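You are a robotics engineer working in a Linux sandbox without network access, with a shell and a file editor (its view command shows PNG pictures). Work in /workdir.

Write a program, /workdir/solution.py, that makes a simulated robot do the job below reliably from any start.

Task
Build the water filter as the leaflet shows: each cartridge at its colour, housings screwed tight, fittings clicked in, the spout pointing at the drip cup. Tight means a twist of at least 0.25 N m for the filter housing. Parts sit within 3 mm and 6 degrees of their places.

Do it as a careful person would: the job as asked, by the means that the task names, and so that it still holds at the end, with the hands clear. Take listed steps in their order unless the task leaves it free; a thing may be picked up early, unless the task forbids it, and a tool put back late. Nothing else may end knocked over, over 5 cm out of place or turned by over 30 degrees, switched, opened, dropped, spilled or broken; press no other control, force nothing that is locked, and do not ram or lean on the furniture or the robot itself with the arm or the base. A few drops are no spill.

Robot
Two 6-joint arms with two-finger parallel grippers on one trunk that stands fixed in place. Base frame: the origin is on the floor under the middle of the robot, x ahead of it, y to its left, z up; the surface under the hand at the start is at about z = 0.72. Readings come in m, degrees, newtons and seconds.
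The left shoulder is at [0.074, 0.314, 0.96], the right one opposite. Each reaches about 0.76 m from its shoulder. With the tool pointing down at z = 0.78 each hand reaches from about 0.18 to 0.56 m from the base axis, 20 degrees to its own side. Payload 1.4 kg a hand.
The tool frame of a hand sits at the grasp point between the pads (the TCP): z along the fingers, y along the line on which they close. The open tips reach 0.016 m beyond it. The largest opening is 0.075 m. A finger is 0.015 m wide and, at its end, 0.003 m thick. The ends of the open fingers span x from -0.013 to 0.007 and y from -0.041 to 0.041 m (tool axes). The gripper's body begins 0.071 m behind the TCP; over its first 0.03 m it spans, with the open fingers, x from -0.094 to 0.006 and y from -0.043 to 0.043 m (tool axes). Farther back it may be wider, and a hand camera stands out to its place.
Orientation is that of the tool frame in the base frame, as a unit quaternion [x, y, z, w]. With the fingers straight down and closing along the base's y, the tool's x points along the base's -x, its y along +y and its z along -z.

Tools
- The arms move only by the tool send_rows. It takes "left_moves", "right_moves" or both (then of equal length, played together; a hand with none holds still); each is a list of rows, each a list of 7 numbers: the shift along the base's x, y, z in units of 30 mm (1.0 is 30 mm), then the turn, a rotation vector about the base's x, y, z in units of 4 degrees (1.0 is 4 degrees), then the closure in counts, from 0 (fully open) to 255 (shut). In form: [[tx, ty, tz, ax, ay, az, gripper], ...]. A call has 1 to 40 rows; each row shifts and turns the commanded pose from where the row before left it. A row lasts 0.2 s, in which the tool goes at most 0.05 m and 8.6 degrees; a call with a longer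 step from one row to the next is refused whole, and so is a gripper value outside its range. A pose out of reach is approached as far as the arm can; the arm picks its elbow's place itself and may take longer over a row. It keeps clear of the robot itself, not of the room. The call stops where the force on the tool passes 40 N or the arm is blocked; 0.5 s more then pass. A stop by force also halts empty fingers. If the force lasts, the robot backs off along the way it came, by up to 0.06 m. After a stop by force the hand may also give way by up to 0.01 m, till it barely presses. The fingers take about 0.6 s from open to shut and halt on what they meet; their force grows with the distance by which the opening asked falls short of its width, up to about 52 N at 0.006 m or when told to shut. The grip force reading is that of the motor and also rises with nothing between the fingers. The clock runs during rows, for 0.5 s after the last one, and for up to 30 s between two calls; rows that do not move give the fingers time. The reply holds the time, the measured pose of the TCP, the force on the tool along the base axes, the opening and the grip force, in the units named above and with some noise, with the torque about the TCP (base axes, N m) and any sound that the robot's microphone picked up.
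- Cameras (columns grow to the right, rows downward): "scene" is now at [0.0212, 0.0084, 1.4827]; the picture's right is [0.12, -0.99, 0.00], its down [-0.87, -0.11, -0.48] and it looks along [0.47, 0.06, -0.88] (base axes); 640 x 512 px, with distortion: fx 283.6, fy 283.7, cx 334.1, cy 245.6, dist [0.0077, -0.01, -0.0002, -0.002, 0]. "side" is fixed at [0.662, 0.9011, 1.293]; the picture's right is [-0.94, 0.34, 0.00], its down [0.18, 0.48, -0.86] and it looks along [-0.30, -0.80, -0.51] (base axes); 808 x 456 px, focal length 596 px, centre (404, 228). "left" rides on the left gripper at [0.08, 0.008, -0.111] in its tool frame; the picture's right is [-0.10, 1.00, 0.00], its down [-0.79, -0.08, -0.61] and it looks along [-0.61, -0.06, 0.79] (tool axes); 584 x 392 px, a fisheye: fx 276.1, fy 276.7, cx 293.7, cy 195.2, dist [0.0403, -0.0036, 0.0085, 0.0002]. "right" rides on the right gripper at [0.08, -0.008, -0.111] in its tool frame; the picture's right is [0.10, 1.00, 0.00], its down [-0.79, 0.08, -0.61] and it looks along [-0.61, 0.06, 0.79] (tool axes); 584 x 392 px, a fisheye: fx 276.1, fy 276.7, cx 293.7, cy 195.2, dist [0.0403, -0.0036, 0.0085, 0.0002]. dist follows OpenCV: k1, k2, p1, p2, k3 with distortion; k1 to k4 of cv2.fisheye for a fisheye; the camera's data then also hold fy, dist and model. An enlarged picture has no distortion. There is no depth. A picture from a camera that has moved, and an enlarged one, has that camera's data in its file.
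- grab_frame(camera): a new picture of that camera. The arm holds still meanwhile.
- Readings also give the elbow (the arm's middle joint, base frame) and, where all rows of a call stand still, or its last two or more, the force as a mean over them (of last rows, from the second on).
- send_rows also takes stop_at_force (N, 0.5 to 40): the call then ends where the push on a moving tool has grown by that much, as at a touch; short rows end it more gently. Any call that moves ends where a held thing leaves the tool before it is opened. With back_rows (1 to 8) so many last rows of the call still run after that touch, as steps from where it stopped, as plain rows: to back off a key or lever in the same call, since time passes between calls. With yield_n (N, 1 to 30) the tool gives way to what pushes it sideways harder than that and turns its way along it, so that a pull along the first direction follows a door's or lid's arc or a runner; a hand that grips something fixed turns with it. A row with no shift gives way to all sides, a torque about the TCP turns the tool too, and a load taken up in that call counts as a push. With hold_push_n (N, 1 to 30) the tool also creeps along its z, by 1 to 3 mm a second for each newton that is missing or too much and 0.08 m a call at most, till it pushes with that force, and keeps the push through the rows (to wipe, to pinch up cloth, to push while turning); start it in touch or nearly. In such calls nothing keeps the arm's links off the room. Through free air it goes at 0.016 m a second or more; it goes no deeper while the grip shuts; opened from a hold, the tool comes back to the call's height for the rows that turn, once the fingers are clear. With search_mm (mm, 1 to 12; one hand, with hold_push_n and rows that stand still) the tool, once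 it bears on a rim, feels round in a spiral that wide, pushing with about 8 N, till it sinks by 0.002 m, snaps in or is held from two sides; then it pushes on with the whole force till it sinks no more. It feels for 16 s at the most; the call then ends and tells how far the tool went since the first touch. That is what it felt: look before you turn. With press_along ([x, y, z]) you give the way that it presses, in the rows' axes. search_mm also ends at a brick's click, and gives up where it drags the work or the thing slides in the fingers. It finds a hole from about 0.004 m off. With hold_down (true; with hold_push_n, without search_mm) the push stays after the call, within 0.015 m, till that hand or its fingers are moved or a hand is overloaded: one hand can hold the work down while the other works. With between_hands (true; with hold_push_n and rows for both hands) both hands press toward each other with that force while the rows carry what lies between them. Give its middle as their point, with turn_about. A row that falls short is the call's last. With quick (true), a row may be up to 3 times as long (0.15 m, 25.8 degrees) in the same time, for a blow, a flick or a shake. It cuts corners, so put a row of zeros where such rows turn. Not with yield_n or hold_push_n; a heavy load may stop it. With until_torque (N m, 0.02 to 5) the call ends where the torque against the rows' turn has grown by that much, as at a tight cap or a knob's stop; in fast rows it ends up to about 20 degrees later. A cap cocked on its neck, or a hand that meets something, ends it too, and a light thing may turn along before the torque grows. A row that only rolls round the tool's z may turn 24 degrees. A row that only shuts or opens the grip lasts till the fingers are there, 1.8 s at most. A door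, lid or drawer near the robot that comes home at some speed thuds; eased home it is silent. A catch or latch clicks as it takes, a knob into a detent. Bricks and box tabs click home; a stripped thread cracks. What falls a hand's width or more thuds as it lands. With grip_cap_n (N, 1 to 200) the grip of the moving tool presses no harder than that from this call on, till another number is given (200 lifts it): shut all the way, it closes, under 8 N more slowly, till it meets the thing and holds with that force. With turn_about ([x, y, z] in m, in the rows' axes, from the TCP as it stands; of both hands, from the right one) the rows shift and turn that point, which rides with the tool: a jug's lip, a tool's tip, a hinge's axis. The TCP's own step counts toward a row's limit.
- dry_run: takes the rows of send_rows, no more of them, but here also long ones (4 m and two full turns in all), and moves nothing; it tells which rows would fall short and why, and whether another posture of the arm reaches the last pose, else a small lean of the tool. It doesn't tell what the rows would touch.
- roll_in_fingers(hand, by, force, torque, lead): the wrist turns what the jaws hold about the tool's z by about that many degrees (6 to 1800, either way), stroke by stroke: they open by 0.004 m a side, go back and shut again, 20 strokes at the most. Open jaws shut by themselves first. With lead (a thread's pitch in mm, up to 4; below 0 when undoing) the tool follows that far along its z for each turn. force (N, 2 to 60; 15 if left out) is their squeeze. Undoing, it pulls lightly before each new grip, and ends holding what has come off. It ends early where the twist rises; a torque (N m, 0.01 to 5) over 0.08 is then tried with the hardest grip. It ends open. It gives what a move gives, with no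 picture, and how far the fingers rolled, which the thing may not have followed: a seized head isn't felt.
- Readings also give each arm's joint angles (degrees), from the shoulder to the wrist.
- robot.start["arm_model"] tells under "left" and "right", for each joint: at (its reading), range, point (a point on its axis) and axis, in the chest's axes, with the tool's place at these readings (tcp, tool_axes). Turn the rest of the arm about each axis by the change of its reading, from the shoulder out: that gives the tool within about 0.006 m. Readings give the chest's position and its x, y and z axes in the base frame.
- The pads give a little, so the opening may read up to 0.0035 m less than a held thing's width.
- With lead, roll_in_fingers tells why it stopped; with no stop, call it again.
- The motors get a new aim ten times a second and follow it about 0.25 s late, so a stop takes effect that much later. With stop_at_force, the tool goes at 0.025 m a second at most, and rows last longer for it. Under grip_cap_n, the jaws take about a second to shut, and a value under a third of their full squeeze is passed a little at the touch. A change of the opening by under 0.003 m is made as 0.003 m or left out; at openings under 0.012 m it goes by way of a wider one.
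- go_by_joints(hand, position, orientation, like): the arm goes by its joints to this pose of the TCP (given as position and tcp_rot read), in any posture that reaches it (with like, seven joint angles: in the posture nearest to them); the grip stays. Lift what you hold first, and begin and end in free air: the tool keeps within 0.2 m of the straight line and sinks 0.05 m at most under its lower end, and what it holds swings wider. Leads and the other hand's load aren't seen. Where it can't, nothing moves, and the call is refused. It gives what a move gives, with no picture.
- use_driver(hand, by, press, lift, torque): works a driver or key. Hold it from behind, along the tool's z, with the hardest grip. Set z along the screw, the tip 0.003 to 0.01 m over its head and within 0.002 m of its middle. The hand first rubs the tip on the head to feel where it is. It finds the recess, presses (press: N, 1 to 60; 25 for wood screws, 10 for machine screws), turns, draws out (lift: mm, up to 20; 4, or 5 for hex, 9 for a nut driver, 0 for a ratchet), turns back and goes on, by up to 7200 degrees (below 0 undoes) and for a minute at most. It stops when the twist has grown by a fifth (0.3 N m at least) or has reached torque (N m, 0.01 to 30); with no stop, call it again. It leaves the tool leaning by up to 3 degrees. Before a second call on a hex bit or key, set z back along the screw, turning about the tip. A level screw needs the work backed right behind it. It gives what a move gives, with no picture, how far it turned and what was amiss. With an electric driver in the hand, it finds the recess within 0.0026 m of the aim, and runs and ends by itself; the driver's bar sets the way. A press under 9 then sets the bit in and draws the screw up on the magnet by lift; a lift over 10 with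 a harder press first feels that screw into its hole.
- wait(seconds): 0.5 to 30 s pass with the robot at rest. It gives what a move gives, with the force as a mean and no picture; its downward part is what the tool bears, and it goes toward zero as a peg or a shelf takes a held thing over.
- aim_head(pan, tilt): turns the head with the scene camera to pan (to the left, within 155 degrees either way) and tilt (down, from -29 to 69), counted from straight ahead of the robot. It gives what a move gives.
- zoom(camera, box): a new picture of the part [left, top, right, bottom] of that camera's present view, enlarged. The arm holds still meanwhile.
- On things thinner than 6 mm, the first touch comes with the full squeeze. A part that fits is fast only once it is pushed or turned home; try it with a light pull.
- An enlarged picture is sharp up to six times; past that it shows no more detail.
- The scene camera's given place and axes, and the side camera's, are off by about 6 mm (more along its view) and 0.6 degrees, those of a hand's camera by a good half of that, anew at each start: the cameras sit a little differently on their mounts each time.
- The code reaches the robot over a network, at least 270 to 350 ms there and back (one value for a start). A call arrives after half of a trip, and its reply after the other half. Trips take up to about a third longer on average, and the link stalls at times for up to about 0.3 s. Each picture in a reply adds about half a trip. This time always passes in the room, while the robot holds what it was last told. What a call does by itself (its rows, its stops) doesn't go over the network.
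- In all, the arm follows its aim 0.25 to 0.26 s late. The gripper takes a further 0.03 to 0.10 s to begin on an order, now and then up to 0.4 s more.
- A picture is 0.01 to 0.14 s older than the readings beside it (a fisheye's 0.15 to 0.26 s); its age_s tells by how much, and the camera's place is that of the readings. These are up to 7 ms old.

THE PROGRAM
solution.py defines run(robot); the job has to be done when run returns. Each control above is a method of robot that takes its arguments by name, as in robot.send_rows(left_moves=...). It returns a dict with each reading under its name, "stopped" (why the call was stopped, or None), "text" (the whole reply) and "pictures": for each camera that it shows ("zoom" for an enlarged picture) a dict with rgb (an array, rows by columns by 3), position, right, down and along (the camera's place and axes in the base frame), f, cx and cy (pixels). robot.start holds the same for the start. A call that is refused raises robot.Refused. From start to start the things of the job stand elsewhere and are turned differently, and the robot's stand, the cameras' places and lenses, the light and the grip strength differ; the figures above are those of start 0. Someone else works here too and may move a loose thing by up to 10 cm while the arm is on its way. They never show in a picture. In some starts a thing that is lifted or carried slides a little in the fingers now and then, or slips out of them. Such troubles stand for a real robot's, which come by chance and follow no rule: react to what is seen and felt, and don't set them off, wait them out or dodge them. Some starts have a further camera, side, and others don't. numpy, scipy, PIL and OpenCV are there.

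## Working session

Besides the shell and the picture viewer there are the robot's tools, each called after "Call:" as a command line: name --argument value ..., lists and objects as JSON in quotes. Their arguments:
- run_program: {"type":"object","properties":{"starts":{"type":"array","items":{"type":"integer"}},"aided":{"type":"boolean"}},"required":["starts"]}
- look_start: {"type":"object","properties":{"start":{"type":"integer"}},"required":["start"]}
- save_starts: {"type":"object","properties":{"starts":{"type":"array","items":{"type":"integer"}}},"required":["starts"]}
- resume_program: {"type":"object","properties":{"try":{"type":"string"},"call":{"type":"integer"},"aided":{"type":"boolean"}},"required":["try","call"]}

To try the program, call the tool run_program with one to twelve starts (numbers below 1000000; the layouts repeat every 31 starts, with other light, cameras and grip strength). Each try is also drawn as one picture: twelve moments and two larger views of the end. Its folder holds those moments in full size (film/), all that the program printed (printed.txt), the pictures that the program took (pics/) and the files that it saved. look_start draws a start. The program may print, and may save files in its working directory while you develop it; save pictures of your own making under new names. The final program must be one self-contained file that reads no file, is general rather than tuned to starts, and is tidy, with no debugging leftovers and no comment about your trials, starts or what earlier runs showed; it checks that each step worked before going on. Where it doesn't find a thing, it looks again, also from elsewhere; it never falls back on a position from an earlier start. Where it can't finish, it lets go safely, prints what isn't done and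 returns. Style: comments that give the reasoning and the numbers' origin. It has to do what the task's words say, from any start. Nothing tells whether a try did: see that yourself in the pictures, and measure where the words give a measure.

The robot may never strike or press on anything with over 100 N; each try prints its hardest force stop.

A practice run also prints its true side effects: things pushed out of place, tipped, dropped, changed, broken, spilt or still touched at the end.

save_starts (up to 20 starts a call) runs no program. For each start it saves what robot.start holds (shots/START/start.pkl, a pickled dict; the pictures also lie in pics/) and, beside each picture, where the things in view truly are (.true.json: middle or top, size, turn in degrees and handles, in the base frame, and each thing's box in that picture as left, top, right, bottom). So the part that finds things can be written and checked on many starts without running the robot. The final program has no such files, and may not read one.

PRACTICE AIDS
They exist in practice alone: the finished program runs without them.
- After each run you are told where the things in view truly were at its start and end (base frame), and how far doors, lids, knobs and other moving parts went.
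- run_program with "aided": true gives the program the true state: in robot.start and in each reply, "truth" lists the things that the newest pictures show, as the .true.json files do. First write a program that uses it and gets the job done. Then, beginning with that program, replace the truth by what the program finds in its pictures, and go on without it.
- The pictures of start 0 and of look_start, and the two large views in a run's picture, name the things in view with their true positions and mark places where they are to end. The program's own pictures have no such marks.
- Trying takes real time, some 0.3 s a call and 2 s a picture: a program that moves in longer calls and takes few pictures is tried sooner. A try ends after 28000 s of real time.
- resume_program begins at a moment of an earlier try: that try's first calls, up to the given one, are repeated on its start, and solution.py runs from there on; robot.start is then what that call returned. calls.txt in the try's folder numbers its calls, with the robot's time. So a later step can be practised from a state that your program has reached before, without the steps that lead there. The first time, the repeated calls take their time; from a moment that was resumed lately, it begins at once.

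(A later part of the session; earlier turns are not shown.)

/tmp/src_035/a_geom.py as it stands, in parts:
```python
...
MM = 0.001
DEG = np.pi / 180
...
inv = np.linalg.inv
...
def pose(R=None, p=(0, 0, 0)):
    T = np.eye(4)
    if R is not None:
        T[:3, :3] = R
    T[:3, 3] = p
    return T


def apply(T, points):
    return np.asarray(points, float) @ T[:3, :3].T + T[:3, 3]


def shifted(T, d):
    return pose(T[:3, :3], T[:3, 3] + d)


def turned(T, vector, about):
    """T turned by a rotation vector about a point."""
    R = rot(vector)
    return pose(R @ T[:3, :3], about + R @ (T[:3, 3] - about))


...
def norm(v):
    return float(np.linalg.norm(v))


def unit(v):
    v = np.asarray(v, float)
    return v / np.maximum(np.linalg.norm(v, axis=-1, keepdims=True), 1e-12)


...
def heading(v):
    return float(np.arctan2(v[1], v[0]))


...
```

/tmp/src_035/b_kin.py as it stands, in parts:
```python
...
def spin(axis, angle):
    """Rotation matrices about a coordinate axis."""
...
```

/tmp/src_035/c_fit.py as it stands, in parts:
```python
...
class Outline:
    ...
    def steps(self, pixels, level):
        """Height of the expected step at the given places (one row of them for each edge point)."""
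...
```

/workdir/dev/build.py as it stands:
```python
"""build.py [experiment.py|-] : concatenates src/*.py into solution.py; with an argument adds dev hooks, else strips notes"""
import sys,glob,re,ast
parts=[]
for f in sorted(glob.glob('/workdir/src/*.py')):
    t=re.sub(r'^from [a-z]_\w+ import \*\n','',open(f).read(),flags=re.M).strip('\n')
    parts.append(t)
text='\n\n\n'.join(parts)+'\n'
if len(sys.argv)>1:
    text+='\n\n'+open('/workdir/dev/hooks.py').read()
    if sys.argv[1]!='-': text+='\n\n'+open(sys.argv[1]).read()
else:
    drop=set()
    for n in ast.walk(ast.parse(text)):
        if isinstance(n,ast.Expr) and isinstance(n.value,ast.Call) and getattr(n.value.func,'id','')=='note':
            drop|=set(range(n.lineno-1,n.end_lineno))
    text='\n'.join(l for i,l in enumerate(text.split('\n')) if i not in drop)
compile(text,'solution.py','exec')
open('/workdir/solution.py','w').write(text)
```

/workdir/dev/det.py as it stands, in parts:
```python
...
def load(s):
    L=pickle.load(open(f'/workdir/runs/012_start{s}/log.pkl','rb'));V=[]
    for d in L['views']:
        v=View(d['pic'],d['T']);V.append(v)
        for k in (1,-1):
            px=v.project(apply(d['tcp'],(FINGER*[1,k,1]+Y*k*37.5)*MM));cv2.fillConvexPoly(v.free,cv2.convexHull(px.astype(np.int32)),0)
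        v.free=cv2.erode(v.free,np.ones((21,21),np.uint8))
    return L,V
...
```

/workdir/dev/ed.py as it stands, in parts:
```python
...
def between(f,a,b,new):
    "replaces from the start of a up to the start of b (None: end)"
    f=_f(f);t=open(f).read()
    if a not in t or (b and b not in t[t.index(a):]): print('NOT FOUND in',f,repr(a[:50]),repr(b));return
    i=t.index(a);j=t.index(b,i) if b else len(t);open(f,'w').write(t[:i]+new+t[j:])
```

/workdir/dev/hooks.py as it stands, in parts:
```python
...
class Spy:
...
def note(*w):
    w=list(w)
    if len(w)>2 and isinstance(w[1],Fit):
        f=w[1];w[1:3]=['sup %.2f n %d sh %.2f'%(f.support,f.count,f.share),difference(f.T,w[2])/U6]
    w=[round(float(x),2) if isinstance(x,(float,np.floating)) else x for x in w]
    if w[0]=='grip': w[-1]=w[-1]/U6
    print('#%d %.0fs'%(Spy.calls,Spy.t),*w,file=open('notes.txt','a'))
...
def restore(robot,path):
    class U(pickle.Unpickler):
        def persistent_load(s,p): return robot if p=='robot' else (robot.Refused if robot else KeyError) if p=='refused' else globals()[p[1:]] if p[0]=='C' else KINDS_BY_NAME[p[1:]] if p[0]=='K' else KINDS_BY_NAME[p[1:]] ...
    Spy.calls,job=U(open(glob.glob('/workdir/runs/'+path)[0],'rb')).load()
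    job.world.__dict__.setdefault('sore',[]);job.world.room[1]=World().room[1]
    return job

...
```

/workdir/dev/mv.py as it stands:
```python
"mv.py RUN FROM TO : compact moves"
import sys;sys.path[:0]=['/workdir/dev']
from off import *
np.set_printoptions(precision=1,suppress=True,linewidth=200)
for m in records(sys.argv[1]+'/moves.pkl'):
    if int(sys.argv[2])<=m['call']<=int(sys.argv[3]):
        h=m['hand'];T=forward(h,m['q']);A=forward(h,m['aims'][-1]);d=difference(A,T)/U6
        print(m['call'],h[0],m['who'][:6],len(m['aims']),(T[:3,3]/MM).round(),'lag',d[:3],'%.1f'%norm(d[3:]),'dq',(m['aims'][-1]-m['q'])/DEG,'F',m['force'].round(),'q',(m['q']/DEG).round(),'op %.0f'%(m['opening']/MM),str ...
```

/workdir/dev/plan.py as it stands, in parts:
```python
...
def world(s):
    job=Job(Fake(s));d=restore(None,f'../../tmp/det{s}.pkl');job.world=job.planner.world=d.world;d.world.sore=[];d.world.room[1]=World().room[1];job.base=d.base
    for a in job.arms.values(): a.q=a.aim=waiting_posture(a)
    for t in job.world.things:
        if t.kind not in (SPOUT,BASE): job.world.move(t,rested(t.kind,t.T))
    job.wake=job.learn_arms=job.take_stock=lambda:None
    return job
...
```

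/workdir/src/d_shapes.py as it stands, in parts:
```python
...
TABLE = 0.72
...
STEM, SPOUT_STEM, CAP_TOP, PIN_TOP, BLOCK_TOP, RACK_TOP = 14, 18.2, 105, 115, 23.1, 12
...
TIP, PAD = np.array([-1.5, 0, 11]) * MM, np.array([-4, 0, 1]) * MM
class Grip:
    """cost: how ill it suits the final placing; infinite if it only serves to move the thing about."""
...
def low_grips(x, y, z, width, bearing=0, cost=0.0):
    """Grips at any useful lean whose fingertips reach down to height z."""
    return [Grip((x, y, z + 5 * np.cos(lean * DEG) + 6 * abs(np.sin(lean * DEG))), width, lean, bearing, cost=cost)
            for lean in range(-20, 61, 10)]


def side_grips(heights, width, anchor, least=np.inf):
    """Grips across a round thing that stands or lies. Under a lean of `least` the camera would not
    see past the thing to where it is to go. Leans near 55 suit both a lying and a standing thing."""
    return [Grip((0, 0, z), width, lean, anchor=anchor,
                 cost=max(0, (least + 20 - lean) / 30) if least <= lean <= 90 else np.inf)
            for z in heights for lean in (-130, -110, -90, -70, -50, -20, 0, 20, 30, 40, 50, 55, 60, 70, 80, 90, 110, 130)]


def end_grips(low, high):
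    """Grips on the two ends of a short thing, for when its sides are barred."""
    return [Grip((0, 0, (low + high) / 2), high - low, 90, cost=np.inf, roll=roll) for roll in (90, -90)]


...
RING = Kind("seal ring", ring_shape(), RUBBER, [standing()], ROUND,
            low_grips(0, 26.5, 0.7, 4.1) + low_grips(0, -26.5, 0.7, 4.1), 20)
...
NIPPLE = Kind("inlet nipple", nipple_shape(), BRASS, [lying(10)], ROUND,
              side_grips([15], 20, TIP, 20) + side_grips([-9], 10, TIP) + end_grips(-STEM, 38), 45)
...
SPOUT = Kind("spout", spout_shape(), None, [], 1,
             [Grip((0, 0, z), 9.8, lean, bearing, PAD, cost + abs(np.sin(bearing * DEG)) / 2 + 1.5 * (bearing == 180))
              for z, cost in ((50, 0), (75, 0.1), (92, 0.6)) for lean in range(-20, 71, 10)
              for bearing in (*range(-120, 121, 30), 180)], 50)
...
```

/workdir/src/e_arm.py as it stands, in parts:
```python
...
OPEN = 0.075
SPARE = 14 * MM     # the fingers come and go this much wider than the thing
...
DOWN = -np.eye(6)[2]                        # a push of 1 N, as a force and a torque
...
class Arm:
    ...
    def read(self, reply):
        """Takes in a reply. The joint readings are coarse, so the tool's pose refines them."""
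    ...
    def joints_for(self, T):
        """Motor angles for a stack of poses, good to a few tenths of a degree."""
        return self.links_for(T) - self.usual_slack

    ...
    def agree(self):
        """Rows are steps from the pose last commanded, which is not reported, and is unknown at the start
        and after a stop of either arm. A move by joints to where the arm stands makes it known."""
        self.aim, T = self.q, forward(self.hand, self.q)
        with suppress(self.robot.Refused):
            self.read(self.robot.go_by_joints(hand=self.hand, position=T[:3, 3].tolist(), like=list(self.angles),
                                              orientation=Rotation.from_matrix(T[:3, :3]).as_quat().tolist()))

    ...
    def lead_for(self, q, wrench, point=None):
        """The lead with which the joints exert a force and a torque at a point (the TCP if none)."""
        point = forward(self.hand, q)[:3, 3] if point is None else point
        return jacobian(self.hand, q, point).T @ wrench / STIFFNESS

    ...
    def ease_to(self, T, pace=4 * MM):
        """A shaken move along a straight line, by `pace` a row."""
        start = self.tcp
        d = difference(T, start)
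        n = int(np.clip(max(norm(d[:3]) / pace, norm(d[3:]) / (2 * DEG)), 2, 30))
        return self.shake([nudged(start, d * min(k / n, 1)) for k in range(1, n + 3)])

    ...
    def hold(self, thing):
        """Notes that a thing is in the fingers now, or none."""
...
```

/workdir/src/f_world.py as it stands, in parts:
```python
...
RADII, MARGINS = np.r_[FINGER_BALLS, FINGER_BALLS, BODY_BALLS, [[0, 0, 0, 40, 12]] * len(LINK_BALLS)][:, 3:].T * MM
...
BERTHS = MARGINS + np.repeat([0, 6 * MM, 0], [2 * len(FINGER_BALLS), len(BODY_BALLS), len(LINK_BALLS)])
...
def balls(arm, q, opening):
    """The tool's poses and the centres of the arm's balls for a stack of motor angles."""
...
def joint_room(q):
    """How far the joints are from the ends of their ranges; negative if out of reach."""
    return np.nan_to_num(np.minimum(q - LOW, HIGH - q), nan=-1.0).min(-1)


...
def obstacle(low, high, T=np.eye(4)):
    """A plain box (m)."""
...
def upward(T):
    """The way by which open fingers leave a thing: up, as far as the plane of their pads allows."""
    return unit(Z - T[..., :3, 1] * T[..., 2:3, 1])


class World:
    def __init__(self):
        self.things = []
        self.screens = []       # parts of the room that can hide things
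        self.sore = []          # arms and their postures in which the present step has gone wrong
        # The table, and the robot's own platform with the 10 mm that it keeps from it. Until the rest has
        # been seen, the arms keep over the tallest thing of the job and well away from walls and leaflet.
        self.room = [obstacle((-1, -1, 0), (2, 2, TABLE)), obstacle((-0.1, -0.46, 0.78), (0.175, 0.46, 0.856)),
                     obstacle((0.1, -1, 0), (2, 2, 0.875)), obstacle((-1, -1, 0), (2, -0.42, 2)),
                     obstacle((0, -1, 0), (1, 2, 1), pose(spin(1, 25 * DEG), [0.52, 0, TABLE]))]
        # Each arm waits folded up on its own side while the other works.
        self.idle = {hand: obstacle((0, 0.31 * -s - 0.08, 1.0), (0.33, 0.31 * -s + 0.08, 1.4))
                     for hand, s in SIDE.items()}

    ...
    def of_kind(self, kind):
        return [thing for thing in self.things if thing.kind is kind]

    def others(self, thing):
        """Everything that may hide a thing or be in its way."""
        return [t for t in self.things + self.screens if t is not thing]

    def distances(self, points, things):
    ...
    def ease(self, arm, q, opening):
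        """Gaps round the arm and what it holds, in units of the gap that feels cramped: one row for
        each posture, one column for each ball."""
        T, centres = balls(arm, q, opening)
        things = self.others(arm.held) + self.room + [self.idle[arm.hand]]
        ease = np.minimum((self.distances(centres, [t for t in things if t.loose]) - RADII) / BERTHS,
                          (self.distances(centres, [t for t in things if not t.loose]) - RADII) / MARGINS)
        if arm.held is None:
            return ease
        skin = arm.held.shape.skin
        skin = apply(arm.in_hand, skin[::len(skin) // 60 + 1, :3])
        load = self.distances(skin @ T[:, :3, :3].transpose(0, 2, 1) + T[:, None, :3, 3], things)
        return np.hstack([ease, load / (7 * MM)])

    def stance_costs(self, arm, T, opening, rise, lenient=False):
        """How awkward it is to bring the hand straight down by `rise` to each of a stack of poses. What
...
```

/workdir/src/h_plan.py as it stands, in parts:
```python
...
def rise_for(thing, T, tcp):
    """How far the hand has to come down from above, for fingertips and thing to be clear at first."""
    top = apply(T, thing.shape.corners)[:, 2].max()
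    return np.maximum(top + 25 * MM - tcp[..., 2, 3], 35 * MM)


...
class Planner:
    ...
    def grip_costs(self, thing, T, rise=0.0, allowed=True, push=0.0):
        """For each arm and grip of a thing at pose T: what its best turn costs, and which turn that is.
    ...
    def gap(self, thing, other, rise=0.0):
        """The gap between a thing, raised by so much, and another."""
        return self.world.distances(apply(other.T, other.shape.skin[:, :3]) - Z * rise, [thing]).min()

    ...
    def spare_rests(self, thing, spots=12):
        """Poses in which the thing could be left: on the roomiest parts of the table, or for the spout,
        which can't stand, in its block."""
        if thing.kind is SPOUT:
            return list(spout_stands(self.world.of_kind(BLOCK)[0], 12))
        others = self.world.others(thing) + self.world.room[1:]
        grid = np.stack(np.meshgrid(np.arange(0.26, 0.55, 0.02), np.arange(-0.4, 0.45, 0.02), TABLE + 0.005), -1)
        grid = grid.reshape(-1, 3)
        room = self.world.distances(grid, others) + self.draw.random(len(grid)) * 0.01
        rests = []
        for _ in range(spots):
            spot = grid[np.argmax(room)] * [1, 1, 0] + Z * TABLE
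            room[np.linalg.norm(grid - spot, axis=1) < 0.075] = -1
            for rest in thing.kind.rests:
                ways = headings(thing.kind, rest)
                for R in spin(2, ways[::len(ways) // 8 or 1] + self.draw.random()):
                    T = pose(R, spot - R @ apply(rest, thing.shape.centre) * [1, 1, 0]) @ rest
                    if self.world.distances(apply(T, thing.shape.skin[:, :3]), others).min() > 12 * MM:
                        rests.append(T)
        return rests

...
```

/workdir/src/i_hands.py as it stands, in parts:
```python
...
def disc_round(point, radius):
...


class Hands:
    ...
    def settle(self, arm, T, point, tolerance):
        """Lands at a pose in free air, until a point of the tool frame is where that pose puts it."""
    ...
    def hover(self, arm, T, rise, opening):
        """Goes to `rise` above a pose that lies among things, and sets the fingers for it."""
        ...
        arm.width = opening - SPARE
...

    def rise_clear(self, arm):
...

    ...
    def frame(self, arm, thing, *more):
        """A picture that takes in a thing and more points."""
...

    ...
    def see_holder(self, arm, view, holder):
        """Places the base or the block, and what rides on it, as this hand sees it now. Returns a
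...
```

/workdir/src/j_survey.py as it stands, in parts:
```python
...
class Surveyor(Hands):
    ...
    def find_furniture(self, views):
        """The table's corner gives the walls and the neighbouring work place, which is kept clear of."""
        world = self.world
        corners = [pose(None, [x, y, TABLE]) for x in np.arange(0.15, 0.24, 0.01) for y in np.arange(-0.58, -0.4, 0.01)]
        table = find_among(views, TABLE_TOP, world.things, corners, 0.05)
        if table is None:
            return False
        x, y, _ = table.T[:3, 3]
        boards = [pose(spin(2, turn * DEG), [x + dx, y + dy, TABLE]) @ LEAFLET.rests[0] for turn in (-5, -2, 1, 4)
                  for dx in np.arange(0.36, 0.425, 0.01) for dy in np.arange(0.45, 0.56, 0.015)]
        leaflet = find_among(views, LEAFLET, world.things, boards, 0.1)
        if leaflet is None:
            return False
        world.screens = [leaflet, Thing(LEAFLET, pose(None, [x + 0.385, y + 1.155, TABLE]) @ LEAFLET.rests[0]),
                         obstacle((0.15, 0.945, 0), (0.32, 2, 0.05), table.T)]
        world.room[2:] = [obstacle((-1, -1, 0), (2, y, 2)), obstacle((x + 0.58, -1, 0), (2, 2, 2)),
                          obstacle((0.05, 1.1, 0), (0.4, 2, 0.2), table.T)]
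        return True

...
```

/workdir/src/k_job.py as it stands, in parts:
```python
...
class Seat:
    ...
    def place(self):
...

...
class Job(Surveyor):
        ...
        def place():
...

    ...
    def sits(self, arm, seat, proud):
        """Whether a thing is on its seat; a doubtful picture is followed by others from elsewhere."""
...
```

```bash
cd /workdir && cat > dev/x23.py <<'E'
import sys;sys.path[:0]=['/workdir/dev']
from plan import *
off.note=lambda *a:None
np.set_printoptions(precision=2,suppress=True,linewidth=200)
job=world(23);w=job.world
t=w.of_kind(NIPPLE)[0];print(t.T[:3,3],t.T[:3,2])
for o in w.things+w.screens+w.room:
    g=job.planner.gap(o,t)
    if g<.089 and o is not t: print(o.kind.name,g/MM)
for seat in job.seats[:-3]:
    x=[x for x in w.of_kind(seat.kind) if x not in [s.thing for s in job.seats]][0];x.T=job.base.T@seat.T;seat.thing=x;x.holder=job.base
for arm in job.arms.values():
    out=[]
    for gi,g in enumerate(t.kind.grips):
        T=t.T@t.kind.turns@g.T;op=min(g.width+SPARE,OPEN);c=w.stance_costs(arm,T,op,rise_for(t,t.T,T),True)
        for k in np.flatnonzero(np.isfinite(c)):
            q=arm.joints_for(T[k]);e=w.ease(arm,q[None],op)[0];tips=MARGINS<3.5*MM
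            out.append((c[k],gi,k,joint_room(q)/DEG,e[tips].min(),e[~tips].min(),np.flatnonzero(~tips)[e[~tips].argmin()]))
    print(arm.hand,np.array(sorted(out)[:6]))
E
python3 dev/x23.py; cat > dev/x24.py <<'E'
import sys;sys.path[:0]=['/workdir/dev']
from plan import *
off.note=lambda *a:None
PAR=[(z,l,b) for z in (12,35,50,75,92) for l in range(-40,71,10) for b in range(-180,180,15)]
SPOUT.grips=[Grip((0,0,z),9.8 if z>25 else 19.4,l,b,PAD,0) for z,l,b in PAR]
for s in sys.argv[1:]:
    job=world(int(s))
    for seat in job.seats[:-1]:
        t=[t for t in job.world.of_kind(seat.kind) if t not in [x.thing for x in job.seats]][0];t.T=job.base.T@seat.T;seat.thing=t;t.holder=job.base
    seat=job.seats[-1];t=job.world.of_kind(SPOUT)[0];G=job.base.T@seat.T
    there=job.planner.grip_costs(t,G,seat.rise+.005)[0]
    print(s,G[:3,3].round(3),heading(G[:3,0])/DEG)
    for a,arm in enumerate(job.arms.values()):
        L=[]
        for i in np.flatnonzero(there[a]<3):
            q=arm.joints_for(G@SPOUT.grips[i].T);ld=norm(arm.lead_for(q,25*DOWN,G[:3,3]))/DEG;L.append((there[a,i]+(ld/22)**4,there[a,i],ld,PAR[i]))
        for z in (12,35,50,75,92): print(' ',arm.hand,' '.join('%s %.1f/%.0f'%(p,c,ld) for _,c,ld,p in sorted(x for x in L if x[3][0]==z)[:6]))
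E
python3 dev/x24.py 9 12 16 0
```

```text
[ 0.16 -0.27  0.73] [0.76 0.65 0.  ]
block 72.73118856031171
drip cup 30.282928044582913
obstacle 0.3000093493042977
obstacle 40.30000934930433
left []
right []
9 [ 0.51 -0.01  0.77] -90.00000000000001
  left (12, 60, 0) 1.8/18
  left (35, 70, 0) 1.7/19
  left (50, 60, 0) 1.2/19 (50, 50, 0) 1.5/17 (50, 40, 0) 1.7/15 (50, 70, 0) 1.4/19 (50, 60, -15) 1.3/20 (50, -40, 165) 1.3/22
  left (75, 40, 0) 0.8/15 (75, 50, 0) 0.8/17 (75, 70, 0) 0.9/19 (75, 60, 0) 1.0/19 (75, 60, -15) 0.9/20 (75, -40, 165) 0.9/22
  left (92, 40, 0) 0.3/15 (92, 50, 0) 0.4/17 (92, 60, 0) 0.5/19 (92, 70, 0) 0.6/19 (92, 60, -15) 0.7/20 (92, 50, 15) 1.3/16
  right 
  right 
  right 
  right (75, 30, -180) 2.4/13 (75, -20, 0) 2.6/17
  right (92, 40, -180) 0.9/15 (92, 30, -180) 1.1/13 (92, 50, -180) 1.2/17 (92, -20, 0) 1.3/17 (92, 60, -180) 1.7/19 (92, -30, 0) 1.6/19
12 [0.54 0.04 0.77] -88.00000000000001
  left (12, 60, 0) 1.8/19 (12, -20, -180) 2.3/17 (12, -30, -180) 2.1/19
  left (35, 70, 0) 1.7/20
  left (50, 60, 0) 1.2/19 (50, 50, 0) 1.5/17 (50, 40, 0) 1.7/15 (50, -20, -180) 1.7/17 (50, 70, 0) 1.5/20 (50, -30, -180) 2.0/19
  left (75, 40, 0) 0.8/15 (75, 50, 0) 0.8/17 (75, -20, -180) 1.0/17 (75, 70, 0) 0.9/20 (75, 60, 0) 1.0/19 (75, -30, -180) 1.1/19
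  left (92, 40, 0) 0.4/15 (92, 50, 0) 0.4/17 (92, 60, 0) 0.5/19 (92, -20, -180) 0.8/17 (92, -30, -180) 0.7/19 (92, 70, 0) 0.7/20
  right 
  right 
  right 
  right 
  right (92, 50, -180) 1.6/17 (92, 60, -180) 1.7/19
16 [0.52 0.1  0.77] -104.0
  left (12, -20, -180) 2.1/16 (12, -30, -180) 2.0/19
  left 
  left (50, -20, -180) 1.5/17 (50, 40, 0) 2.0/15 (50, -10, -180) 2.1/14 (50, 30, 0) 2.1/12 (50, 50, 0) 1.9/17 (50, -30, -180) 1.8/19
  left (75, 30, 0) 0.9/12 (75, -10, -180) 0.9/14 (75, -20, -180) 0.8/17 (75, 40, 0) 1.1/15 (75, 20, 0) 1.3/10 (75, -30, -180) 0.9/19
  left (92, 30, 0) 0.7/12 (92, 40, 0) 0.6/15 (92, -20, -180) 0.6/17 (92, -10, -180) 0.8/14 (92, 20, 0) 1.1/10 (92, -10, -165) 1.0/14
  right 
  right 
  right 
  right 
  right (92, 50, -180) 1.2/17 (92, 60, -180) 1.6/18
0 [0.43 0.04 0.77] 85.99999999999999
  left (12, -30, 120) 1.0/19 (12, -40, 120) 0.7/21 (12, -30, 135) 1.4/19 (12, -20, 135) 1.8/16 (12, -20, 150) 2.0/16 (12, 60, -45) 1.6/20
  left (35, 70, -60) 1.7/20 (35, 70, -45) 2.3/22
  left (50, 60, -45) 0.8/20 (50, -30, 135) 0.9/19 (50, -40, 135) 0.6/21 (50, 70, -60) 0.9/20 (50, -30, 150) 1.1/18 (50, -20, 150) 1.3/16
  left (75, 0, 165) 0.9/10 (75, 0, -180) 1.0/10 (75, 10, -180) 1.0/9 (75, -20, 150) 0.9/16 (75, -10, 165) 1.2/13 (75, 20, -180) 1.3/10
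  left (92, 20, -180) 0.5/10 (92, 10, -180) 0.5/9 (92, 30, -180) 0.5/11 (92, 0, -180) 0.7/10 (92, 0, 165) 0.9/10 (92, 40, -180) 0.8/14
  right (12, 60, -15) 1.4/16 (12, 60, -30) 1.4/17 (12, 60, -45) 1.6/17 (12, 60, 0) 1.8/17 (12, 60, -60) 1.9/17 (12, -40, 75) 1.5/21
  right (35, 70, -15) 0.7/17 (35, 70, -30) 1.3/18 (35, 70, 0) 1.7/17 (35, 70, -60) 1.6/18 (35, 70, -45) 2.1/18
  right (50, 70, -15) 0.4/17 (50, 60, -15) 0.6/17 (50, 60, -30) 0.6/17 (50, 50, -15) 0.8/15 (50, 60, -45) 0.7/17 (50, 70, -30) 0.6/18
  right (75, 30, 0) 0.5/12 (75, 70, -15) 0.2/17 (75, 20, 0) 0.6/10 (75, 60, -15) 0.4/17 (75, 50, -15) 0.6/15 (75, 40, 0) 0.7/14
  right (92, 30, 0) 0.3/12 (92, 40, 0) 0.2/14 (92, 20, 0) 0.4/10 (92, 50, -15) 0.3/16 (92, 60, -15) 0.2/17 (92, 70, -15) 0.2/17
```

```bash
cd /workdir && ./e <<'E'
between('f',"        # The table, and the robot's own platform with","        # Each arm waits folded up",'''        self.platform = obstacle((-0.1, -0.45, 0.79), (0.167, 0.45, 0.847))     # the robot's own
        # The table. Until the rest of the room has been seen, the arms keep over the tallest thing of
        # the job and well away from where walls and leaflet may be.
        self.room = [obstacle((-1, -1, 0), (2, 2, TABLE)), obstacle((0.1, -1, 0), (2, 2, 0.875)),
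                     obstacle((-1, -1, 0), (2, -0.42, 2)),
                     obstacle((0, -1, 0), (1, 2, 1), pose(spin(1, 25 * DEG), [0.52, 0, TABLE]))]
''')
sub('f','''        ease = np.minimum((self.distances(centres, [t for t in things if t.loose]) - RADII) / BERTHS,
                          (self.distances(centres, [t for t in things if not t.loose]) - RADII) / MARGINS)
''','''        ease = np.min([(self.distances(centres, group) - RADII) / cramped for group, cramped in (
            ([t for t in things if t.loose], BERTHS), ([t for t in things if not t.loose], MARGINS),
            ([self.platform], 15 * MM))], 0)      # the robot itself refuses to come much nearer than that
''')
sub('f',"T[:, None, :3, 3], things)\n        return np.hstack","T[:, None, :3, 3], things + [self.platform])\n        return np.hstack")
sub('h',"self.world.others(thing) + self.world.room[1:]","self.world.others(thing) + self.world.room[1:] + [self.world.platform]")
sub('j',"world.room[2:] = [","world.room[1:] = [")
sub('dev/plan.py',"d.world.sore=[];d.world.room[1]=World().room[1];","")
sub('dev/hooks.py',"job.world.__dict__.setdefault('sore',[]);job.world.room[1]=World().room[1]","""if not hasattr(job.world,'sore'): job.world.sore=[];job.world.platform=World().platform;del job.world.room[1]""")
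E
python3 dev/build.py - && (python3 dev/plan.py 23 12 > /tmp/p1 2>&1 & python3 dev/plan.py 16 1 > /tmp/p2 2>&1; wait; cat /tmp/p1 /tmp/p2); python3 - <<'E'
import json,glob
for s in range(31):
    f=glob.glob('/workdir/shots/%d/pics/*scene.true.json'%s)
    if f:
        d=json.load(open(f[0]));d=d if isinstance(d,list) else d.get('things',d)
        print(s,[(t['name'],t.get('middle')[:2]) for t in d if t.get('middle') and t['middle'][0]<.215 and 'ring' not in t['name']],end=' ')
E
```

```text
23 cpu 16 rows 3103 ring:0.7l9 ring:0.7r9 ring:0.9l0 cart:2.5l28 cart:1.1r30 cart:1.3l29 disc:0.7r6 disc:0.7r6 disc:0.7r4 hous:1.2l31 S1.1r40/150 hous:1.4l14 S1.2l29/140 via hous:0.6l56 hous:1.1l32 S1.1l10/190 cup:1.5r11 via grid:1.4l9 grid:1.0l6 !no grip serves for the! via knob:1.1r36 knob:1.5r12 nipp:5.4r12 spou:1.3r144
12 cpu 13 rows 3370 ring:0.7r9 ring:0.7l9 ring:0.7r0 cart:1.4l29 cart:1.1r31 cart:1.1r31 disc:0.7l5 disc:0.7r5 disc:0.7r6 hous:1.0l33 S1.1r40/150 hous:1.2l31 S1.2r29/139 hous:1.8l14 S1.1l29/150 via cup:0.5r39 cup:1.1r24 via grid:0.7l9 grid:3.1l16 via knob:1.3r37 knob:1.5l12 via nipp:0.8r37 nipp:1.8r12 via spou:0.8r219 spou:5.3r279
16 cpu 19 rows 3452 ring:0.8l1 ring:0.8l10 ring:1.0r9 cart:1.2l30 cart:1.1l30 cart:1.7l28 disc:0.8r6 disc:0.7r5 disc:0.7r0 hous:1.1l32 S1.1r40/150 hous:1.2l31 S1.0l10/210 via hous:0.6l51 hous:1.1l32 S1.0l10/210 cup:0.8r23 grid:2.6l10 via knob:2.1r35 !no free way! via nipp:2.1r15 nipp:2.4r12 via knob:1.4r36 knob:2.7l12 via spou:0.5r264 via spou:0.5r274 spou:2.2l274
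1 cpu 12 rows 3102 ring:1.1l0 ring:1.2l9 ring:1.2l0 cart:1.5l28 cart:1.1l31 cart:1.3r31 disc:1.7r6 disc:1.1r5 disc:1.0r0 hous:1.2l31 S1.2r29/150 hous:1.7l32 S1.1l29/150 via hous:0.5l51 hous:1.1l32 S1.0l10/210 cup:1.3r12 grid:1.7l6 via nipp:1.1r2 nipp:1.5r12 via knob:0.6r37 knob:1.2r12 spou:1.2r154
0 [] 1 [] 2 [] 3 [] 4 [] 5 [] 6 [] 7 [] 8 [] 9 [] 10 [] 11 [] 12 [] 13 [] 14 [] 15 [] 16 [] 17 [] 18 [] 19 [] 20 [] 21 [] 22 [] 23 [] 24 [] 25 [] 26 [] 27 [] 28 [] 29 [] 30 [] 
```

```bash
cd /workdir && python3 - <<'E'
import json,glob
for s in range(31):
    D={}
    for f in glob.glob('/workdir/shots/%d/pics/*.true.json'%s):
        d=json.load(open(f));d=d if isinstance(d,list) else d.get('things',d)
        for t in d:
            if t.get('middle'): D[(t['name'],tuple(t['middle']))]=1
    n=[k[1] for k in D if 'nipple' in k[0]]
    print(s,len(D),n,[k for k in D if k[1][0]<.23 and 'ring' not in k[0] and 'nipple' not in k[0]])
E
```

```text
0 0 [] []
1 0 [] []
2 0 [] []
3 0 [] []
4 0 [] []
5 0 [] []
6 0 [] []
7 0 [] []
8 0 [] []
9 0 [] []
10 0 [] []
11 0 [] []
12 0 [] []
13 0 [] []
14 0 [] []
15 0 [] []
16 0 [] []
17 0 [] []
18 0 [] []
19 0 [] []
20 0 [] []
21 0 [] []
22 0 [] []
23 0 [] []
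24 0 [] []
25 0 [] []
26 0 [] []
27 0 [] []
28 0 [] []
29 0 [] []
30 0 [] []
```

```bash
cd /workdir && ls shots/23 shots/23/pics | head -20; f=$(ls shots/23/*scene*true.json shots/23/pics/*scene*true.json 2>/dev/null | head -1); head -c 500 $f
```

```text
shots/23:
pics
start.pkl

shots/23/pics:
000_left.json
000_left.png
000_left.true.json
000_right.json
000_right.png
000_right.true.json
000_scene.json
000_scene.png
000_scene.true.json
000_side.json
000_side.png
000_side.true.json
{"time_s": 0.0, "things": [{"name": "water filter base", "centre": [0.428, 0.017, 0.75], "size": [0.28, 0.16, 0.06], "yaw": -88.0, "tilt": 0, "foot_top_z": [0.72, 0.78], "box": [282, 204, 375, 256]}, {"name": "seal ring", "centre": [0.286, 0.092, 0.734], "size": [0.057, 0.057, 0.004], "yaw": -100.0, "tilt": 0, "foot_top_z": [0.732, 0.736], "box": [292, 263, 312, 283]}, {"name": "sediment cartridge", "centre": [0.286, 0.25, 0.777], "size": [0.037, 0.037, 0.115], "yaw": -95.0, "tilt": 0, "foot_top
```

```bash
cd /workdir && python3 - <<'E'
import json,glob
for s in range(31):
    D={}
    for f in glob.glob('/workdir/shots/%d/pics/*.true.json'%s):
        for t in json.load(open(f))['things']:
            D[(t['name'],tuple(t['centre']))]=t['tilt'],t['yaw']
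    n=[(k[1],D[k][0]) for k in D if 'nipple' in k[0]]
    print(s,len(D),[D[k][1] for k in D if 'base' in k[0]],n,[k for k in D if k[1][0]<.215 and 'ring' not in k[0] and 'nipple' not in k[0]])
E
```

```text
0 16 [-94.0] [((0.606, -0.161, 0.73), 90)] []
1 16 [-96.0] [((0.493, -0.258, 0.73), 90)] []
2 16 [-96.0] [((0.522, -0.404, 0.73), 90)] []
3 16 [-88.0] [((0.345, -0.134, 0.73), 90)] []
4 16 [-90.0] [((0.412, -0.231, 0.73), 90)] []
5 16 [-90.0] [((0.375, -0.159, 0.73), 90)] []
6 16 [-98.0] [((0.579, -0.193, 0.73), 90)] []
7 16 [-87.0] [((0.446, -0.164, 0.73), 90)] []
8 16 [-88.0] [((0.332, -0.034, 0.73), 90)] []
9 16 [90.0] [((0.358, -0.495, 0.73), 90)] []
10 16 [-90.0] [((0.589, -0.335, 0.73), 90)] []
11 16 [-90.0] [((0.517, -0.303, 0.732), 79)] []
12 16 [92.0] [((0.452, -0.38, 0.73), 90)] []
13 16 [-82.0] [((0.329, -0.198, 0.73), 90)] [('spacer disc', (0.202, -0.355, 0.725))]
14 16 [-93.0] [((0.249, -0.228, 0.73), 90)] []
15 16 [-95.0] [((0.228, -0.038, 0.73), 90)] []
16 16 [76.0] [((0.543, -0.235, 0.73), 90)] []
17 16 [-95.0] [((0.294, -0.268, 0.74), 90)] []
18 16 [-87.0] [((0.501, -0.35, 0.73), 90)] []
19 16 [-93.0] [((0.186, 0.004, 0.73), 90)] [('drip grid', (0.206, 0.324, 0.733))]
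20 16 [-88.0] [((0.362, -0.188, 0.73), 90)] []
21 16 [-86.0] [((0.233, -0.228, 0.73), 90)] []
22 16 [-81.0] [((0.463, -0.175, 0.73), 90)] []
23 16 [-88.0] [((0.177, -0.264, 0.73), 90)] []
24 16 [-92.0] [((0.515, -0.214, 0.73), 90)] []
25 16 [-90.0] [((0.228, 0.015, 0.73), 90)] []
26 16 [-91.0] [((0.323, -0.385, 0.73), 90)] []
27 16 [-90.0] [((0.446, -0.183, 0.73), 90)] []
28 16 [-93.0] [((0.427, -0.355, 0.73), 90)] []
29 16 [-92.0] [((0.299, -0.374, 0.73), 90)] []
30 16 [-86.0] [((0.418, -0.308, 0.73), 90)] [('spacer disc', (0.214, -0.301, 0.725))]
```

```bash
cd /workdir && cat > dev/x23.py <<'E'
import sys;sys.path[:0]=['/workdir/dev']
from plan import *
off.note=lambda *a:None
np.set_printoptions(precision=2,suppress=True,linewidth=200)
for S in (23,19):
  job=world(S);w=job.world
  t=w.of_kind(NIPPLE)[0];print(t.T[:3,3],t.T[:3,2])
  for seat in job.seats[:-3]:
    x=[x for x in w.of_kind(seat.kind) if x not in [s.thing for s in job.seats]][0];x.T=job.base.T@seat.T;seat.thing=x;x.holder=job.base
  PAR=[(z,wd,l) for z,wd in ((-9,10),(15,20),(33,13)) for l in range(-170,180,10)]
  G=[Grip((0,0,z),wd,l) for z,wd,l in PAR]+end_grips(-STEM,38);PAR+=[(0,0,1),(0,0,2)]
  for arm in job.arms.values():
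    out=[]
    for gi,g in enumerate(G):
        T=t.T@t.kind.turns@g.T;op=min(g.width+SPARE,OPEN);c=w.stance_costs(arm,T,op,rise_for(t,t.T,T))
        for k in np.flatnonzero(np.isfinite(c)):
            q=arm.joints_for(T[k]);cc=balls(arm,q[None],op)[1][0];gap=(w.distances(cc,[w.platform])-RADII)
            q2=arm.joints_for(shifted(T[k],upward(T[k])*rise_for(t,t.T,T[k])));gap2=(w.distances(balls(arm,q2[None],op)[1][0],[w.platform])-RADII)
            out.append((c[k],*PAR[gi],k,joint_room(q)/DEG,gap.min()/MM,gap2.min()/MM,gap.argmin()))
    print(arm.hand,'\n',np.array(sorted(out)[:8]))
E
python3 dev/x23.py
```

```text
[ 0.16 -0.27  0.73] [0.76 0.65 0.  ]
left 
 [[ 2.47 33.   13.   60.    0.   10.56 19.26 12.46 17.  ]
 [ 3.1  33.   13.   70.    0.    9.11 11.22  8.2  17.  ]
 [ 3.37 33.   13.   60.   35.   10.5  14.23  5.41 52.  ]]
right 
 [[ 2.25 33.   13.   60.    0.   46.63 19.26 12.46 17.  ]
 [ 2.46 33.   13.   70.    1.   39.35 15.03 15.   52.  ]
 [ 2.83 33.   13.   70.    0.   36.87 11.22  8.2  17.  ]
 [ 3.15 33.   13.   60.   35.   45.85 14.23  5.41 52.  ]
 [ 3.36 33.   13.   60.    1.   46.07 22.26 17.28 13.  ]]
[0.19 0.01 0.73] [-0.61 -0.79  0.  ]
left 
 [[   2.04   -9.     10.   -110.     17.     20.49   18.24   20.89   13.  ]
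 [   2.84   -9.     10.   -120.     18.     24.88   17.11   14.15   44.  ]
 [   2.94   -9.     10.   -110.     18.     19.72    9.51    9.53   44.  ]
 [   3.23   -9.     10.   -100.     17.     15.8     6.5    16.3    52.  ]]
right 
 [[   2.04   -9.     10.   -110.     17.     25.29   18.24   20.89   13.  ]
 [   2.96   -9.     10.   -110.     18.     23.01    9.51    9.53   44.  ]
 [   3.13   -9.     10.   -100.     17.     41.41    6.5    16.3    52.  ]]
```

```bash
cd /workdir && ./e <<'E'
sub('d',"side_grips([15], 20, TIP, 20) + side_grips([-9], 10, TIP) + end_grips(-STEM, 38), 45)","side_grips([15], 20, TIP, 20) + side_grips([-9], 10, TIP) + side_grips([33], 13, TIP)\n              + end_grips(-STEM, 38), 45)")
E
./n 035_start42 119 215 'find|among' | cut -c1-150 | head -60; ls runs/035_start42/ck; python3 dev/mv.py 035_start42 150 175 | cut -c1-150
```

```text
#119 base 0.87 n 132 [0.2 0.1 0.5 0 0 -0.1]
#119 seated seal ring 0.47 38 [0 -0.6 -0.7] [-1.8 4.8] -0.02
#121 base 0.95 n 223 [0.5 -1.8 0 -0.2 0 0]
#121 seated seal ring 0.97 29 [-0.7 0.3 -1.6] [-0.4 1.8] -0.0
#121 CHECKPOINT install seal ring 0 cpu 98
#121 PLAN seal ring 0.7 right 10 35 True [0.49 0.02 0.77]
#125 loose 1.00 n 104 [-2.2 -2.2 0.1 -0.1 0.3 0] 1.0
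#126 land [-1.5 0.3 0.1]
#127 down [-0.8 -0.5 -0.5]
#128 grip 3.5 21.4 [-0.2 0 0.4 0 0 0.1]
#130 held 1.00 n 90 [1.2 -0.5 -0.4 -0.7 -0.6 -0.1]
#132 held 1.00 n 90 [0.1 -0.1 -0.3 -0.2 0 0]
#133 base 0.76 n 151 [0.5 0.6 -0.9 -0.1 0 0]
#134 REPLY stopped in row 6 (right hand): the held thing left the tool
#135 TROUBLE advance stopped in row 6 (right hand): the held thing left the tool
#141 PLAN seal ring 0.88 right 14 12 True [0.49 0.02 0.77]
#144 loose 0.86 n 128 [-0.2 -0.4 0.1 0.5 -0.4 0.8] 1.0
#145 land [0.1 0.1 -2]
#146 down [-0.1 0.1 0]
#147 grip 3.3 21.8 [-0.2 0 -0.1 0 0.1 0.1]
#149 held 0.79 n 104 [-1.4 -3.5 -0.5 1.2 1.2 1.1]
#151 held 0.90 n 105 [0.1 0.1 -0.2 0 0 0]
#152 base 0.95 n 235 [-1.1 -1.1 -0.2 -0.1 0 0]
#153 land [0.6 0.2 -0.5]
#154 held 0.91 n 103 [0 0 -0.2 -0.2 -0.1 0]
#155 base 0.91 n 226 [-0.2 0.5 0.2 -0.1 0 0.1]
#156 at [0.1 2.6 15.1]
#159 base 0.90 n 191 [0.8 -1 0 0 -0.2 -0.1]
#159 seated seal ring 0.85 87 [-0.5 1 10.5] [-17.1 6.9] 1.11
#159 TROUBLE advance it does not sit as it should
#162 base 0.87 n 137 [-0.4 1.2 -0.4 0.2 0.1 0.1]
#163 land [0.2 -0.5 -0.4]
#166 base 0.94 n 163 [0.7 -0.8 0.9 -0.1 0 -0.1]
#166 seated seal ring 0.87 95 [0.4 0.8 10.1] [-14.2 5.7] 0.75
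#166 TROUBLE advance it does not sit as it should
#169 base 0.93 n 137 [0.2 0.9 -0.1 0.1 -0.1 0.1]
#170 land [0.4 0.5 0]
#173 base 0.93 n 161 [-0.4 -0.8 -0.4 -0.1 0.1 -0.1]
#173 seated seal ring 0.89 93 [0.4 0.8 10.1] [-14.3 5.7] 0.76
#173 TROUBLE advance it does not sit as it should
#176 base 0.92 n 137 [0.5 0.5 0.4 0.1 -0.1 0.1]
#177 land [-1.1 0.1 -4]
#178 land [-0.7 -0.4 -3.1]
#179 land [0.1 0.9 1.8]
#182 base 0.95 n 157 [-1.1 0.4 -0.5 -0.1 0.1 0.1]
#182 seated seal ring 0.92 95 [0.4 0.7 10.1] [-14.4 5.8] 0.77
#182 TROUBLE advance it does not sit as it should
#185 base 0.91 n 137 [1.4 -0.4 0.9 0 -0.2 0]
#186 land [0.9 0.1 1.9]
#189 base 0.92 n 159 [-1.5 0.7 -0.8 0 0.2 0.1]
#189 seated seal ring 0.92 95 [0.4 0.7 10.1] [-14.3 5.9] 0.77
#189 TROUBLE advance it does not sit as it should
#192 base 0.92 n 137 [0.8 0.1 0.8 0.1 -0.1 -0.1]
#193 land [-1 -1.9 -2]
#194 land [-0.8 1.4 1.3]
#195 land [1 -1.7 1.1]
#196 land [0 -1.7 -0.7]
#199 base 0.95 n 164 [-0.2 -0.9 -0.7 -0.1 0.1 0]
#199 seated seal ring 0.89 94 [0.5 0.8 9.9] [-14.5 5.8] 0.78
#199 TROUBLE advance it does not sit as it should
0000.pkl
0006.pkl
0039.pkl
0076.pkl
0098.pkl
0121.pkl
0214.pkl
150 r follow 13 [493.   3. 824.] lag [-0.6 -0.2 -4.5] 0.7 dq [ 0.1  0.8 -0.5  0.4 -0.3  0.3] F [-11.  -9.   1.] q [ 36.  46. -11.  26. -12.  27.] op 3
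153 r shake 11 [491.   4. 811.] lag [0.3 0.6 2.3] 0.6 dq [ 0.1 -0.5  0.6 -0.7 -0.1 -0. ] F [-5. -4. -1.] q [ 39.  49. -14.  28. -18.  26.] op 3 
156 r shake 22 [493.   4. 800.] lag [-0.7 -1.5 -0.1] 0.2 dq [-0.  -0.3  0.7 -0.4 -0.1  0.1] F [1. 1. 1.] q [ 39.  50. -12.  25. -18.  26.] op 3 
157 r grip 1 [493.   4. 800.] lag [-0.9 -1.2 -0.2] 0.2 dq [-0.  -0.3  0.6 -0.4 -0.1  0.1] F [ 1.  2. -0.] q [ 39.  50. -12.  25. -18.  26.] op 18 
158 r shake 13 [492.   9. 835.] lag [ 0.3 -0.2  1.1] 0.4 dq [-0.1 -0.3  0.3 -0.3  0.1  0.2] F [-5. -3. -1.] q [ 39.  47. -17.  32. -18.  26.] op 18 
160 r follow 7 [485.  30. 825.] lag [-1.6 -0.2 -5.3] 0.6 dq [ 0.2  0.6  0.1 -0.1 -0.5  0.4] F [-8. -9.  1.] q [ 41.  54. -27.  45. -24.  61.] op 18 
161 r grip 1 [485.  31. 825.] lag [-1.8 -0.6 -5.4] 0.8 dq [ 0.2  0.6  0.1  0.  -0.5  0.1] F [-6. -5. -1.] q [ 41.  54. -27.  45. -24.  62.] op 56 
163 r shake 12 [486.  36. 809.] lag [0.2 1.1 1.6] 0.2 dq [ 0.1 -0.  -0.3  0.2 -0.1  0.2] F [-1. -1.  0.] q [ 42.  56. -27.  42. -23.  62.] op 56 
164 r shake 30 [490.  43. 790.] lag [-4.6 -5.2 -4.1] 1.5 dq [-0.1  0.   0.5  0.9 -0.1 -0. ] F [1. 2. 1.] q [ 42.  58. -26.  38. -23.  62.] op 56 
165 r shake 13 [489.  42. 819.] lag [ 1.4 -0.1  7.8] 0.7 dq [-0.1 -0.9  0.2  0.1 -0.2  0.1] F [5. 4. 0.] q [ 42.  55. -29.  43. -23.  62.] op 56 
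167 r follow 1 [484.  29. 821.] lag [ 0.3 -3.4  9.6] 0.8 dq [-0.1 -1.5  0.6  0.5 -0.7  0. ] F [ 8.  9. -2.] q [ 41.  54. -27.  44. -23.  61.] op 56 
168 r grip 1 [484.  28. 821.] lag [ 0.3 -3.2  9.9] 0.8 dq [-0.1 -1.5  0.6  0.5 -0.7  0. ] F [ 6.  6. -2.] q [ 41.  54. -27.  44. -23.  61.] op 56 
170 r shake 11 [487.  37. 810.] lag [-0.   0.2  1.4] 0.3 dq [ 0.  -0.4  0.5 -0.4 -0.  -0.1] F [-4. -3. -1.] q [ 42.  56. -29.  43. -24.  62.] op 56 
171 r shake 30 [490.  41. 791.] lag [-3.7 -4.3 -4.6] 1.2 dq [-0.1  0.1  0.6  0.5  0.2 -0. ] F [-3. -2.  2.] q [ 42.  58. -26.  38. -24.  62.] op 56 
172 r shake 13 [491.  41. 822.] lag [-0.8 -0.2  1.1] 0.1 dq [ 0.1 -0.3  0.3  0.  -0.1  0.1] F [0. 1. 0.] q [ 42.  55. -28.  43. -24.  62.] op 56 
174 r follow 1 [482.  29. 819.] lag [ 0.4 -1.2 10.3] 0.7 dq [-0.2 -1.5  0.4  0.4  0.3 -0. ] F [-1.  0. -2.] q [ 41.  54. -26.  44. -23.  61.] op 56 
175 r grip 1 [482.  28. 819.] lag [ 0.7 -0.8 10.3] 0.8 dq [-0.2 -1.4  0.4  0.3  0.4 -0. ] F [ 2.  3. -1.] q [ 41.  54. -26.  44. -24.  61.] op 56 
```

```bash
cd /workdir && cat > exp_ring.py <<'E'
def ring_stance(job,seat,grips,opening,along):
    costs={arm:job.world.stance_costs(arm,seat.place@grips,opening+4*MM,40*MM,True)+6*np.abs(np.cross((seat.place@grips)[:,:3,1],along)[:,2]) for arm in job.arms.values()}
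    arm=min(costs,key=lambda arm:costs[arm].min());k=np.argmin(costs[arm]);note('stance',arm.hand,costs[arm][k],k//36)
    return arm,grips[k]
def s3(job,seat,cap=2):
    ring=seat.thing;R=ring.T;high=unit(R[:3,2]*[-1,-1,0]);tilt=np.arccos(R[2,2]);ring.T=seat.place
    grips=np.array([turn@g.T for g in low_grips(0,0,7,0) for turn in RING.turns]);across=np.cross(Z,high)
    arm,grip=ring_stance(job,seat,grips,.066,across)
    job.hover(arm,seat.place@grip,40*MM,.068)
    job.see_holder(arm,job.frame(arm,ring,disc_round(ring.centre,.08)),job.base)
    job.settle(arm,shifted(seat.place@grip,Z*20*MM),TIP,1.5*MM)
    arm.ease_to(seat.place@grip);note('down',(apply(arm.tcp,TIP)-apply(seat.place@grip,TIP))/MM)
    arm.grip(0,grip_cap_n=cap);note('open',arm.opening/MM,arm.squeeze);job.frame(arm,ring)
    T=arm.tcp;pivot=seat.place[:3,3]+high*.0245+Z*.019
    arm.ease_to(turned(T,across*tilt,pivot),2*MM);note('open',arm.opening/MM);job.frame(arm,ring)
    arm.ease_to(shifted(turned(T,across*tilt,pivot),-Z*11*MM),2*MM);job.frame(arm,ring)
    arm.grip(.068);job.rise_clear(arm);return arm
def s1(job,seat,opening=.0495,tilt=0):
    ring=seat.thing;R=ring.T;high=unit(R[:3,2]*[-1,-1,0]);ring.T=seat.place;across=np.cross(Z,high)
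    grips=np.array([turn@g.T for g in low_grips(0,0,4.5,0) for turn in RING.turns])
    arm,grip=ring_stance(job,seat,grips,.056,high)
    job.hover(arm,seat.place@grip,40*MM,opening);note('open',arm.opening/MM)
    job.see_holder(arm,job.frame(arm,ring,disc_round(ring.centre,.08)),job.base)
    G=turned(seat.place@grip,-across*tilt*DEG,seat.place[:3,3]+high*.026+Z*.0045)
    job.settle(arm,shifted(G,Z*24*MM),TIP,1.2*MM)
    for z in (14,8,2):
        arm.ease_to(shifted(G,Z*z*MM),2*MM);note('down',(apply(arm.tcp,TIP)-apply(G,TIP))/MM,high);job.frame(arm,ring)
    job.rise_clear(arm);return arm
def run(robot):
    robot=Spy(robot);job=restore(robot,'035_start42/ck/0214.pkl');Spy.calls=0
    for a in job.arms.values(): a.read(robot.start);a.hold(None)
    arm=job.active=job.arms['right'];arm.agree();job.clear=0
    seat=next(s for s in job.steps[0] if not s.done);note(seat.holds,(inv(seat.place)@seat.thing.T)[:3,2:]/MM)
    for f in STRAT:
        note('TRY',f);arm=eval(f)
        if job.sits(arm,seat,seat.proud): note('FREED');break
    print(open('notes.txt').read())
STRAT=['s3(job,seat)','s1(job,seat)']
E
python3 dev/build.py exp_ring.py
```

```text
(no output)
```

Call:
resume_program --try "035_start42" --call 159

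```text
start 42: the program ran to its end; ended at 390 s after 32 calls; force stops 0; side effects: none; picture: runs/037_start42/film.png
truly, at the start (base frame, m): water filter base middle [0.463, 0.017, 0.75], turned -90.0 degrees; seal ring middle [0.321, 0.141, 0.734], turned -99.0 degrees; sediment cartridge middle [0.394, 0.23, 0.777], turned -38.0 degrees; spacer disc middle [0.405, -0.195, 0.725], turned -79.0 degrees; seal ring middle [0.306, 0.054, 0.734], turned -99.0 degrees; carbon cartridge middle [0.514, 0.249, 0.777], turned 21.0 degrees; spacer disc middle [0.508, -0.215, 0.725], turned -167.0 degrees; seal ring middle [0.292, -0.033, 0.734], turned -99.0 degrees; ceramic cartridge middle [0.584, 0.264, 0.777], turned 152.0 degrees; spacer disc middle [0.561, -0.304, 0.725], turned 168.0 degrees; drip cup middle [0.307, -0.162, 0.73], turned -92.0 degrees; drip grid middle [0.305, 0.255, 0.733], turned 178.0 degrees; filter housing middle [0.334, 0.381, 0.748], turned -158.0 degrees; filter housing middle [0.479, 0.38, 0.748], turned -130.0 degrees; filter housing middle [0.628, 0.362, 0.748], turned -40.0 degrees; inlet nipple middle [0.517, -0.303, 0.732], turned -120.0 degrees
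truly, at the end (base frame, m): water filter base middle [0.463, 0.017, 0.75], turned -90.0 degrees; seal ring middle [0.492, 0.106, 0.758], turned 153.0 degrees; sediment cartridge middle [0.394, 0.23, 0.777], turned -38.0 degrees; spacer disc middle [0.405, -0.195, 0.725], turned -79.0 degrees; seal ring middle [0.493, 0.021, 0.77], turned 153.0 degrees; carbon cartridge middle [0.514, 0.249, 0.777], turned 21.0 degrees; spacer disc middle [0.508, -0.215, 0.725], turned -167.0 degrees; seal ring middle [0.492, -0.071, 0.758], turned -139.0 degrees; ceramic cartridge middle [0.584, 0.264, 0.777], turned 152.0 degrees; spacer disc middle [0.561, -0.304, 0.725], turned 168.0 degrees; drip cup middle [0.307, -0.162, 0.73], turned -92.0 degrees; drip grid middle [0.305, 0.255, 0.733], turned 178.0 degrees; filter housing middle [0.334, 0.381, 0.748], turned -158.0 degrees; filter housing middle [0.479, 0.38, 0.748], turned -130.0 degrees; filter housing middle [0.628, 0.362, 0.748], turned -40.0 degrees; inlet nipple middle [0.517, -0.303, 0.732], turned -120.0 degrees
#1 326s True [[-253.47    0.43]
 [ 100.4     0.76]
 [ 962.12    9.96]]
#1 326s TRY s3(job,seat)
#1 326s stance right 0.28 6
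#4 331s base sup 0.85 n 317 sh 0.58 [-0.15 -0.33  0.32 -0.05  0.23 -0.04]
#5 335s land [-1.02 -0.55  0.53]
#6 338s down [-0.78  0.1  -0.48]
#7 340s open 55.9 2.5
#9 344s open 55.9
#15 353s base sup 0.72 n 276 sh 0.62 [-0.99  0.34 -0.42  0.15 -0.07  0.16]
#15 353s seated seal ring 0.64 58 [-2.73 -4.74 16.61] [-17.32   7.11] 1.13
#15 353s TRY s1(job,seat)
#15 353s stance right 0.72 5
#18 362s open 48.9
#19 362s base sup 0.86 n 139 sh 0.30 [ 1.    0.09 -0.45  0.01 -0.15 -0.09]
#20 365s land [ 0.9   0.13 -1.86]
#21 368s land [-0.17  0.64 -2.52]
#22 371s land [1.46 0.21 2.28]
#24 375s land [1.1  0.51 0.86]
#25 378s down [ 0.29 -0.45 12.47] [-0.37 -0.93  0.  ]
#27 381s down [-0.73 -0.29 11.61] [-0.37 -0.93  0.  ]
#29 385s down [-0.41  0.3   2.96] [-0.37 -0.93  0.  ]
#32 389s base sup 0.90 n 159 sh 0.35 [ 0.08 -0.31  0.53 -0.13  0.02 -0.  ]
#32 389s seated seal ring 0.96 113 [-2.65  1.14 11.94] [-24.01   1.73] 0.41
```

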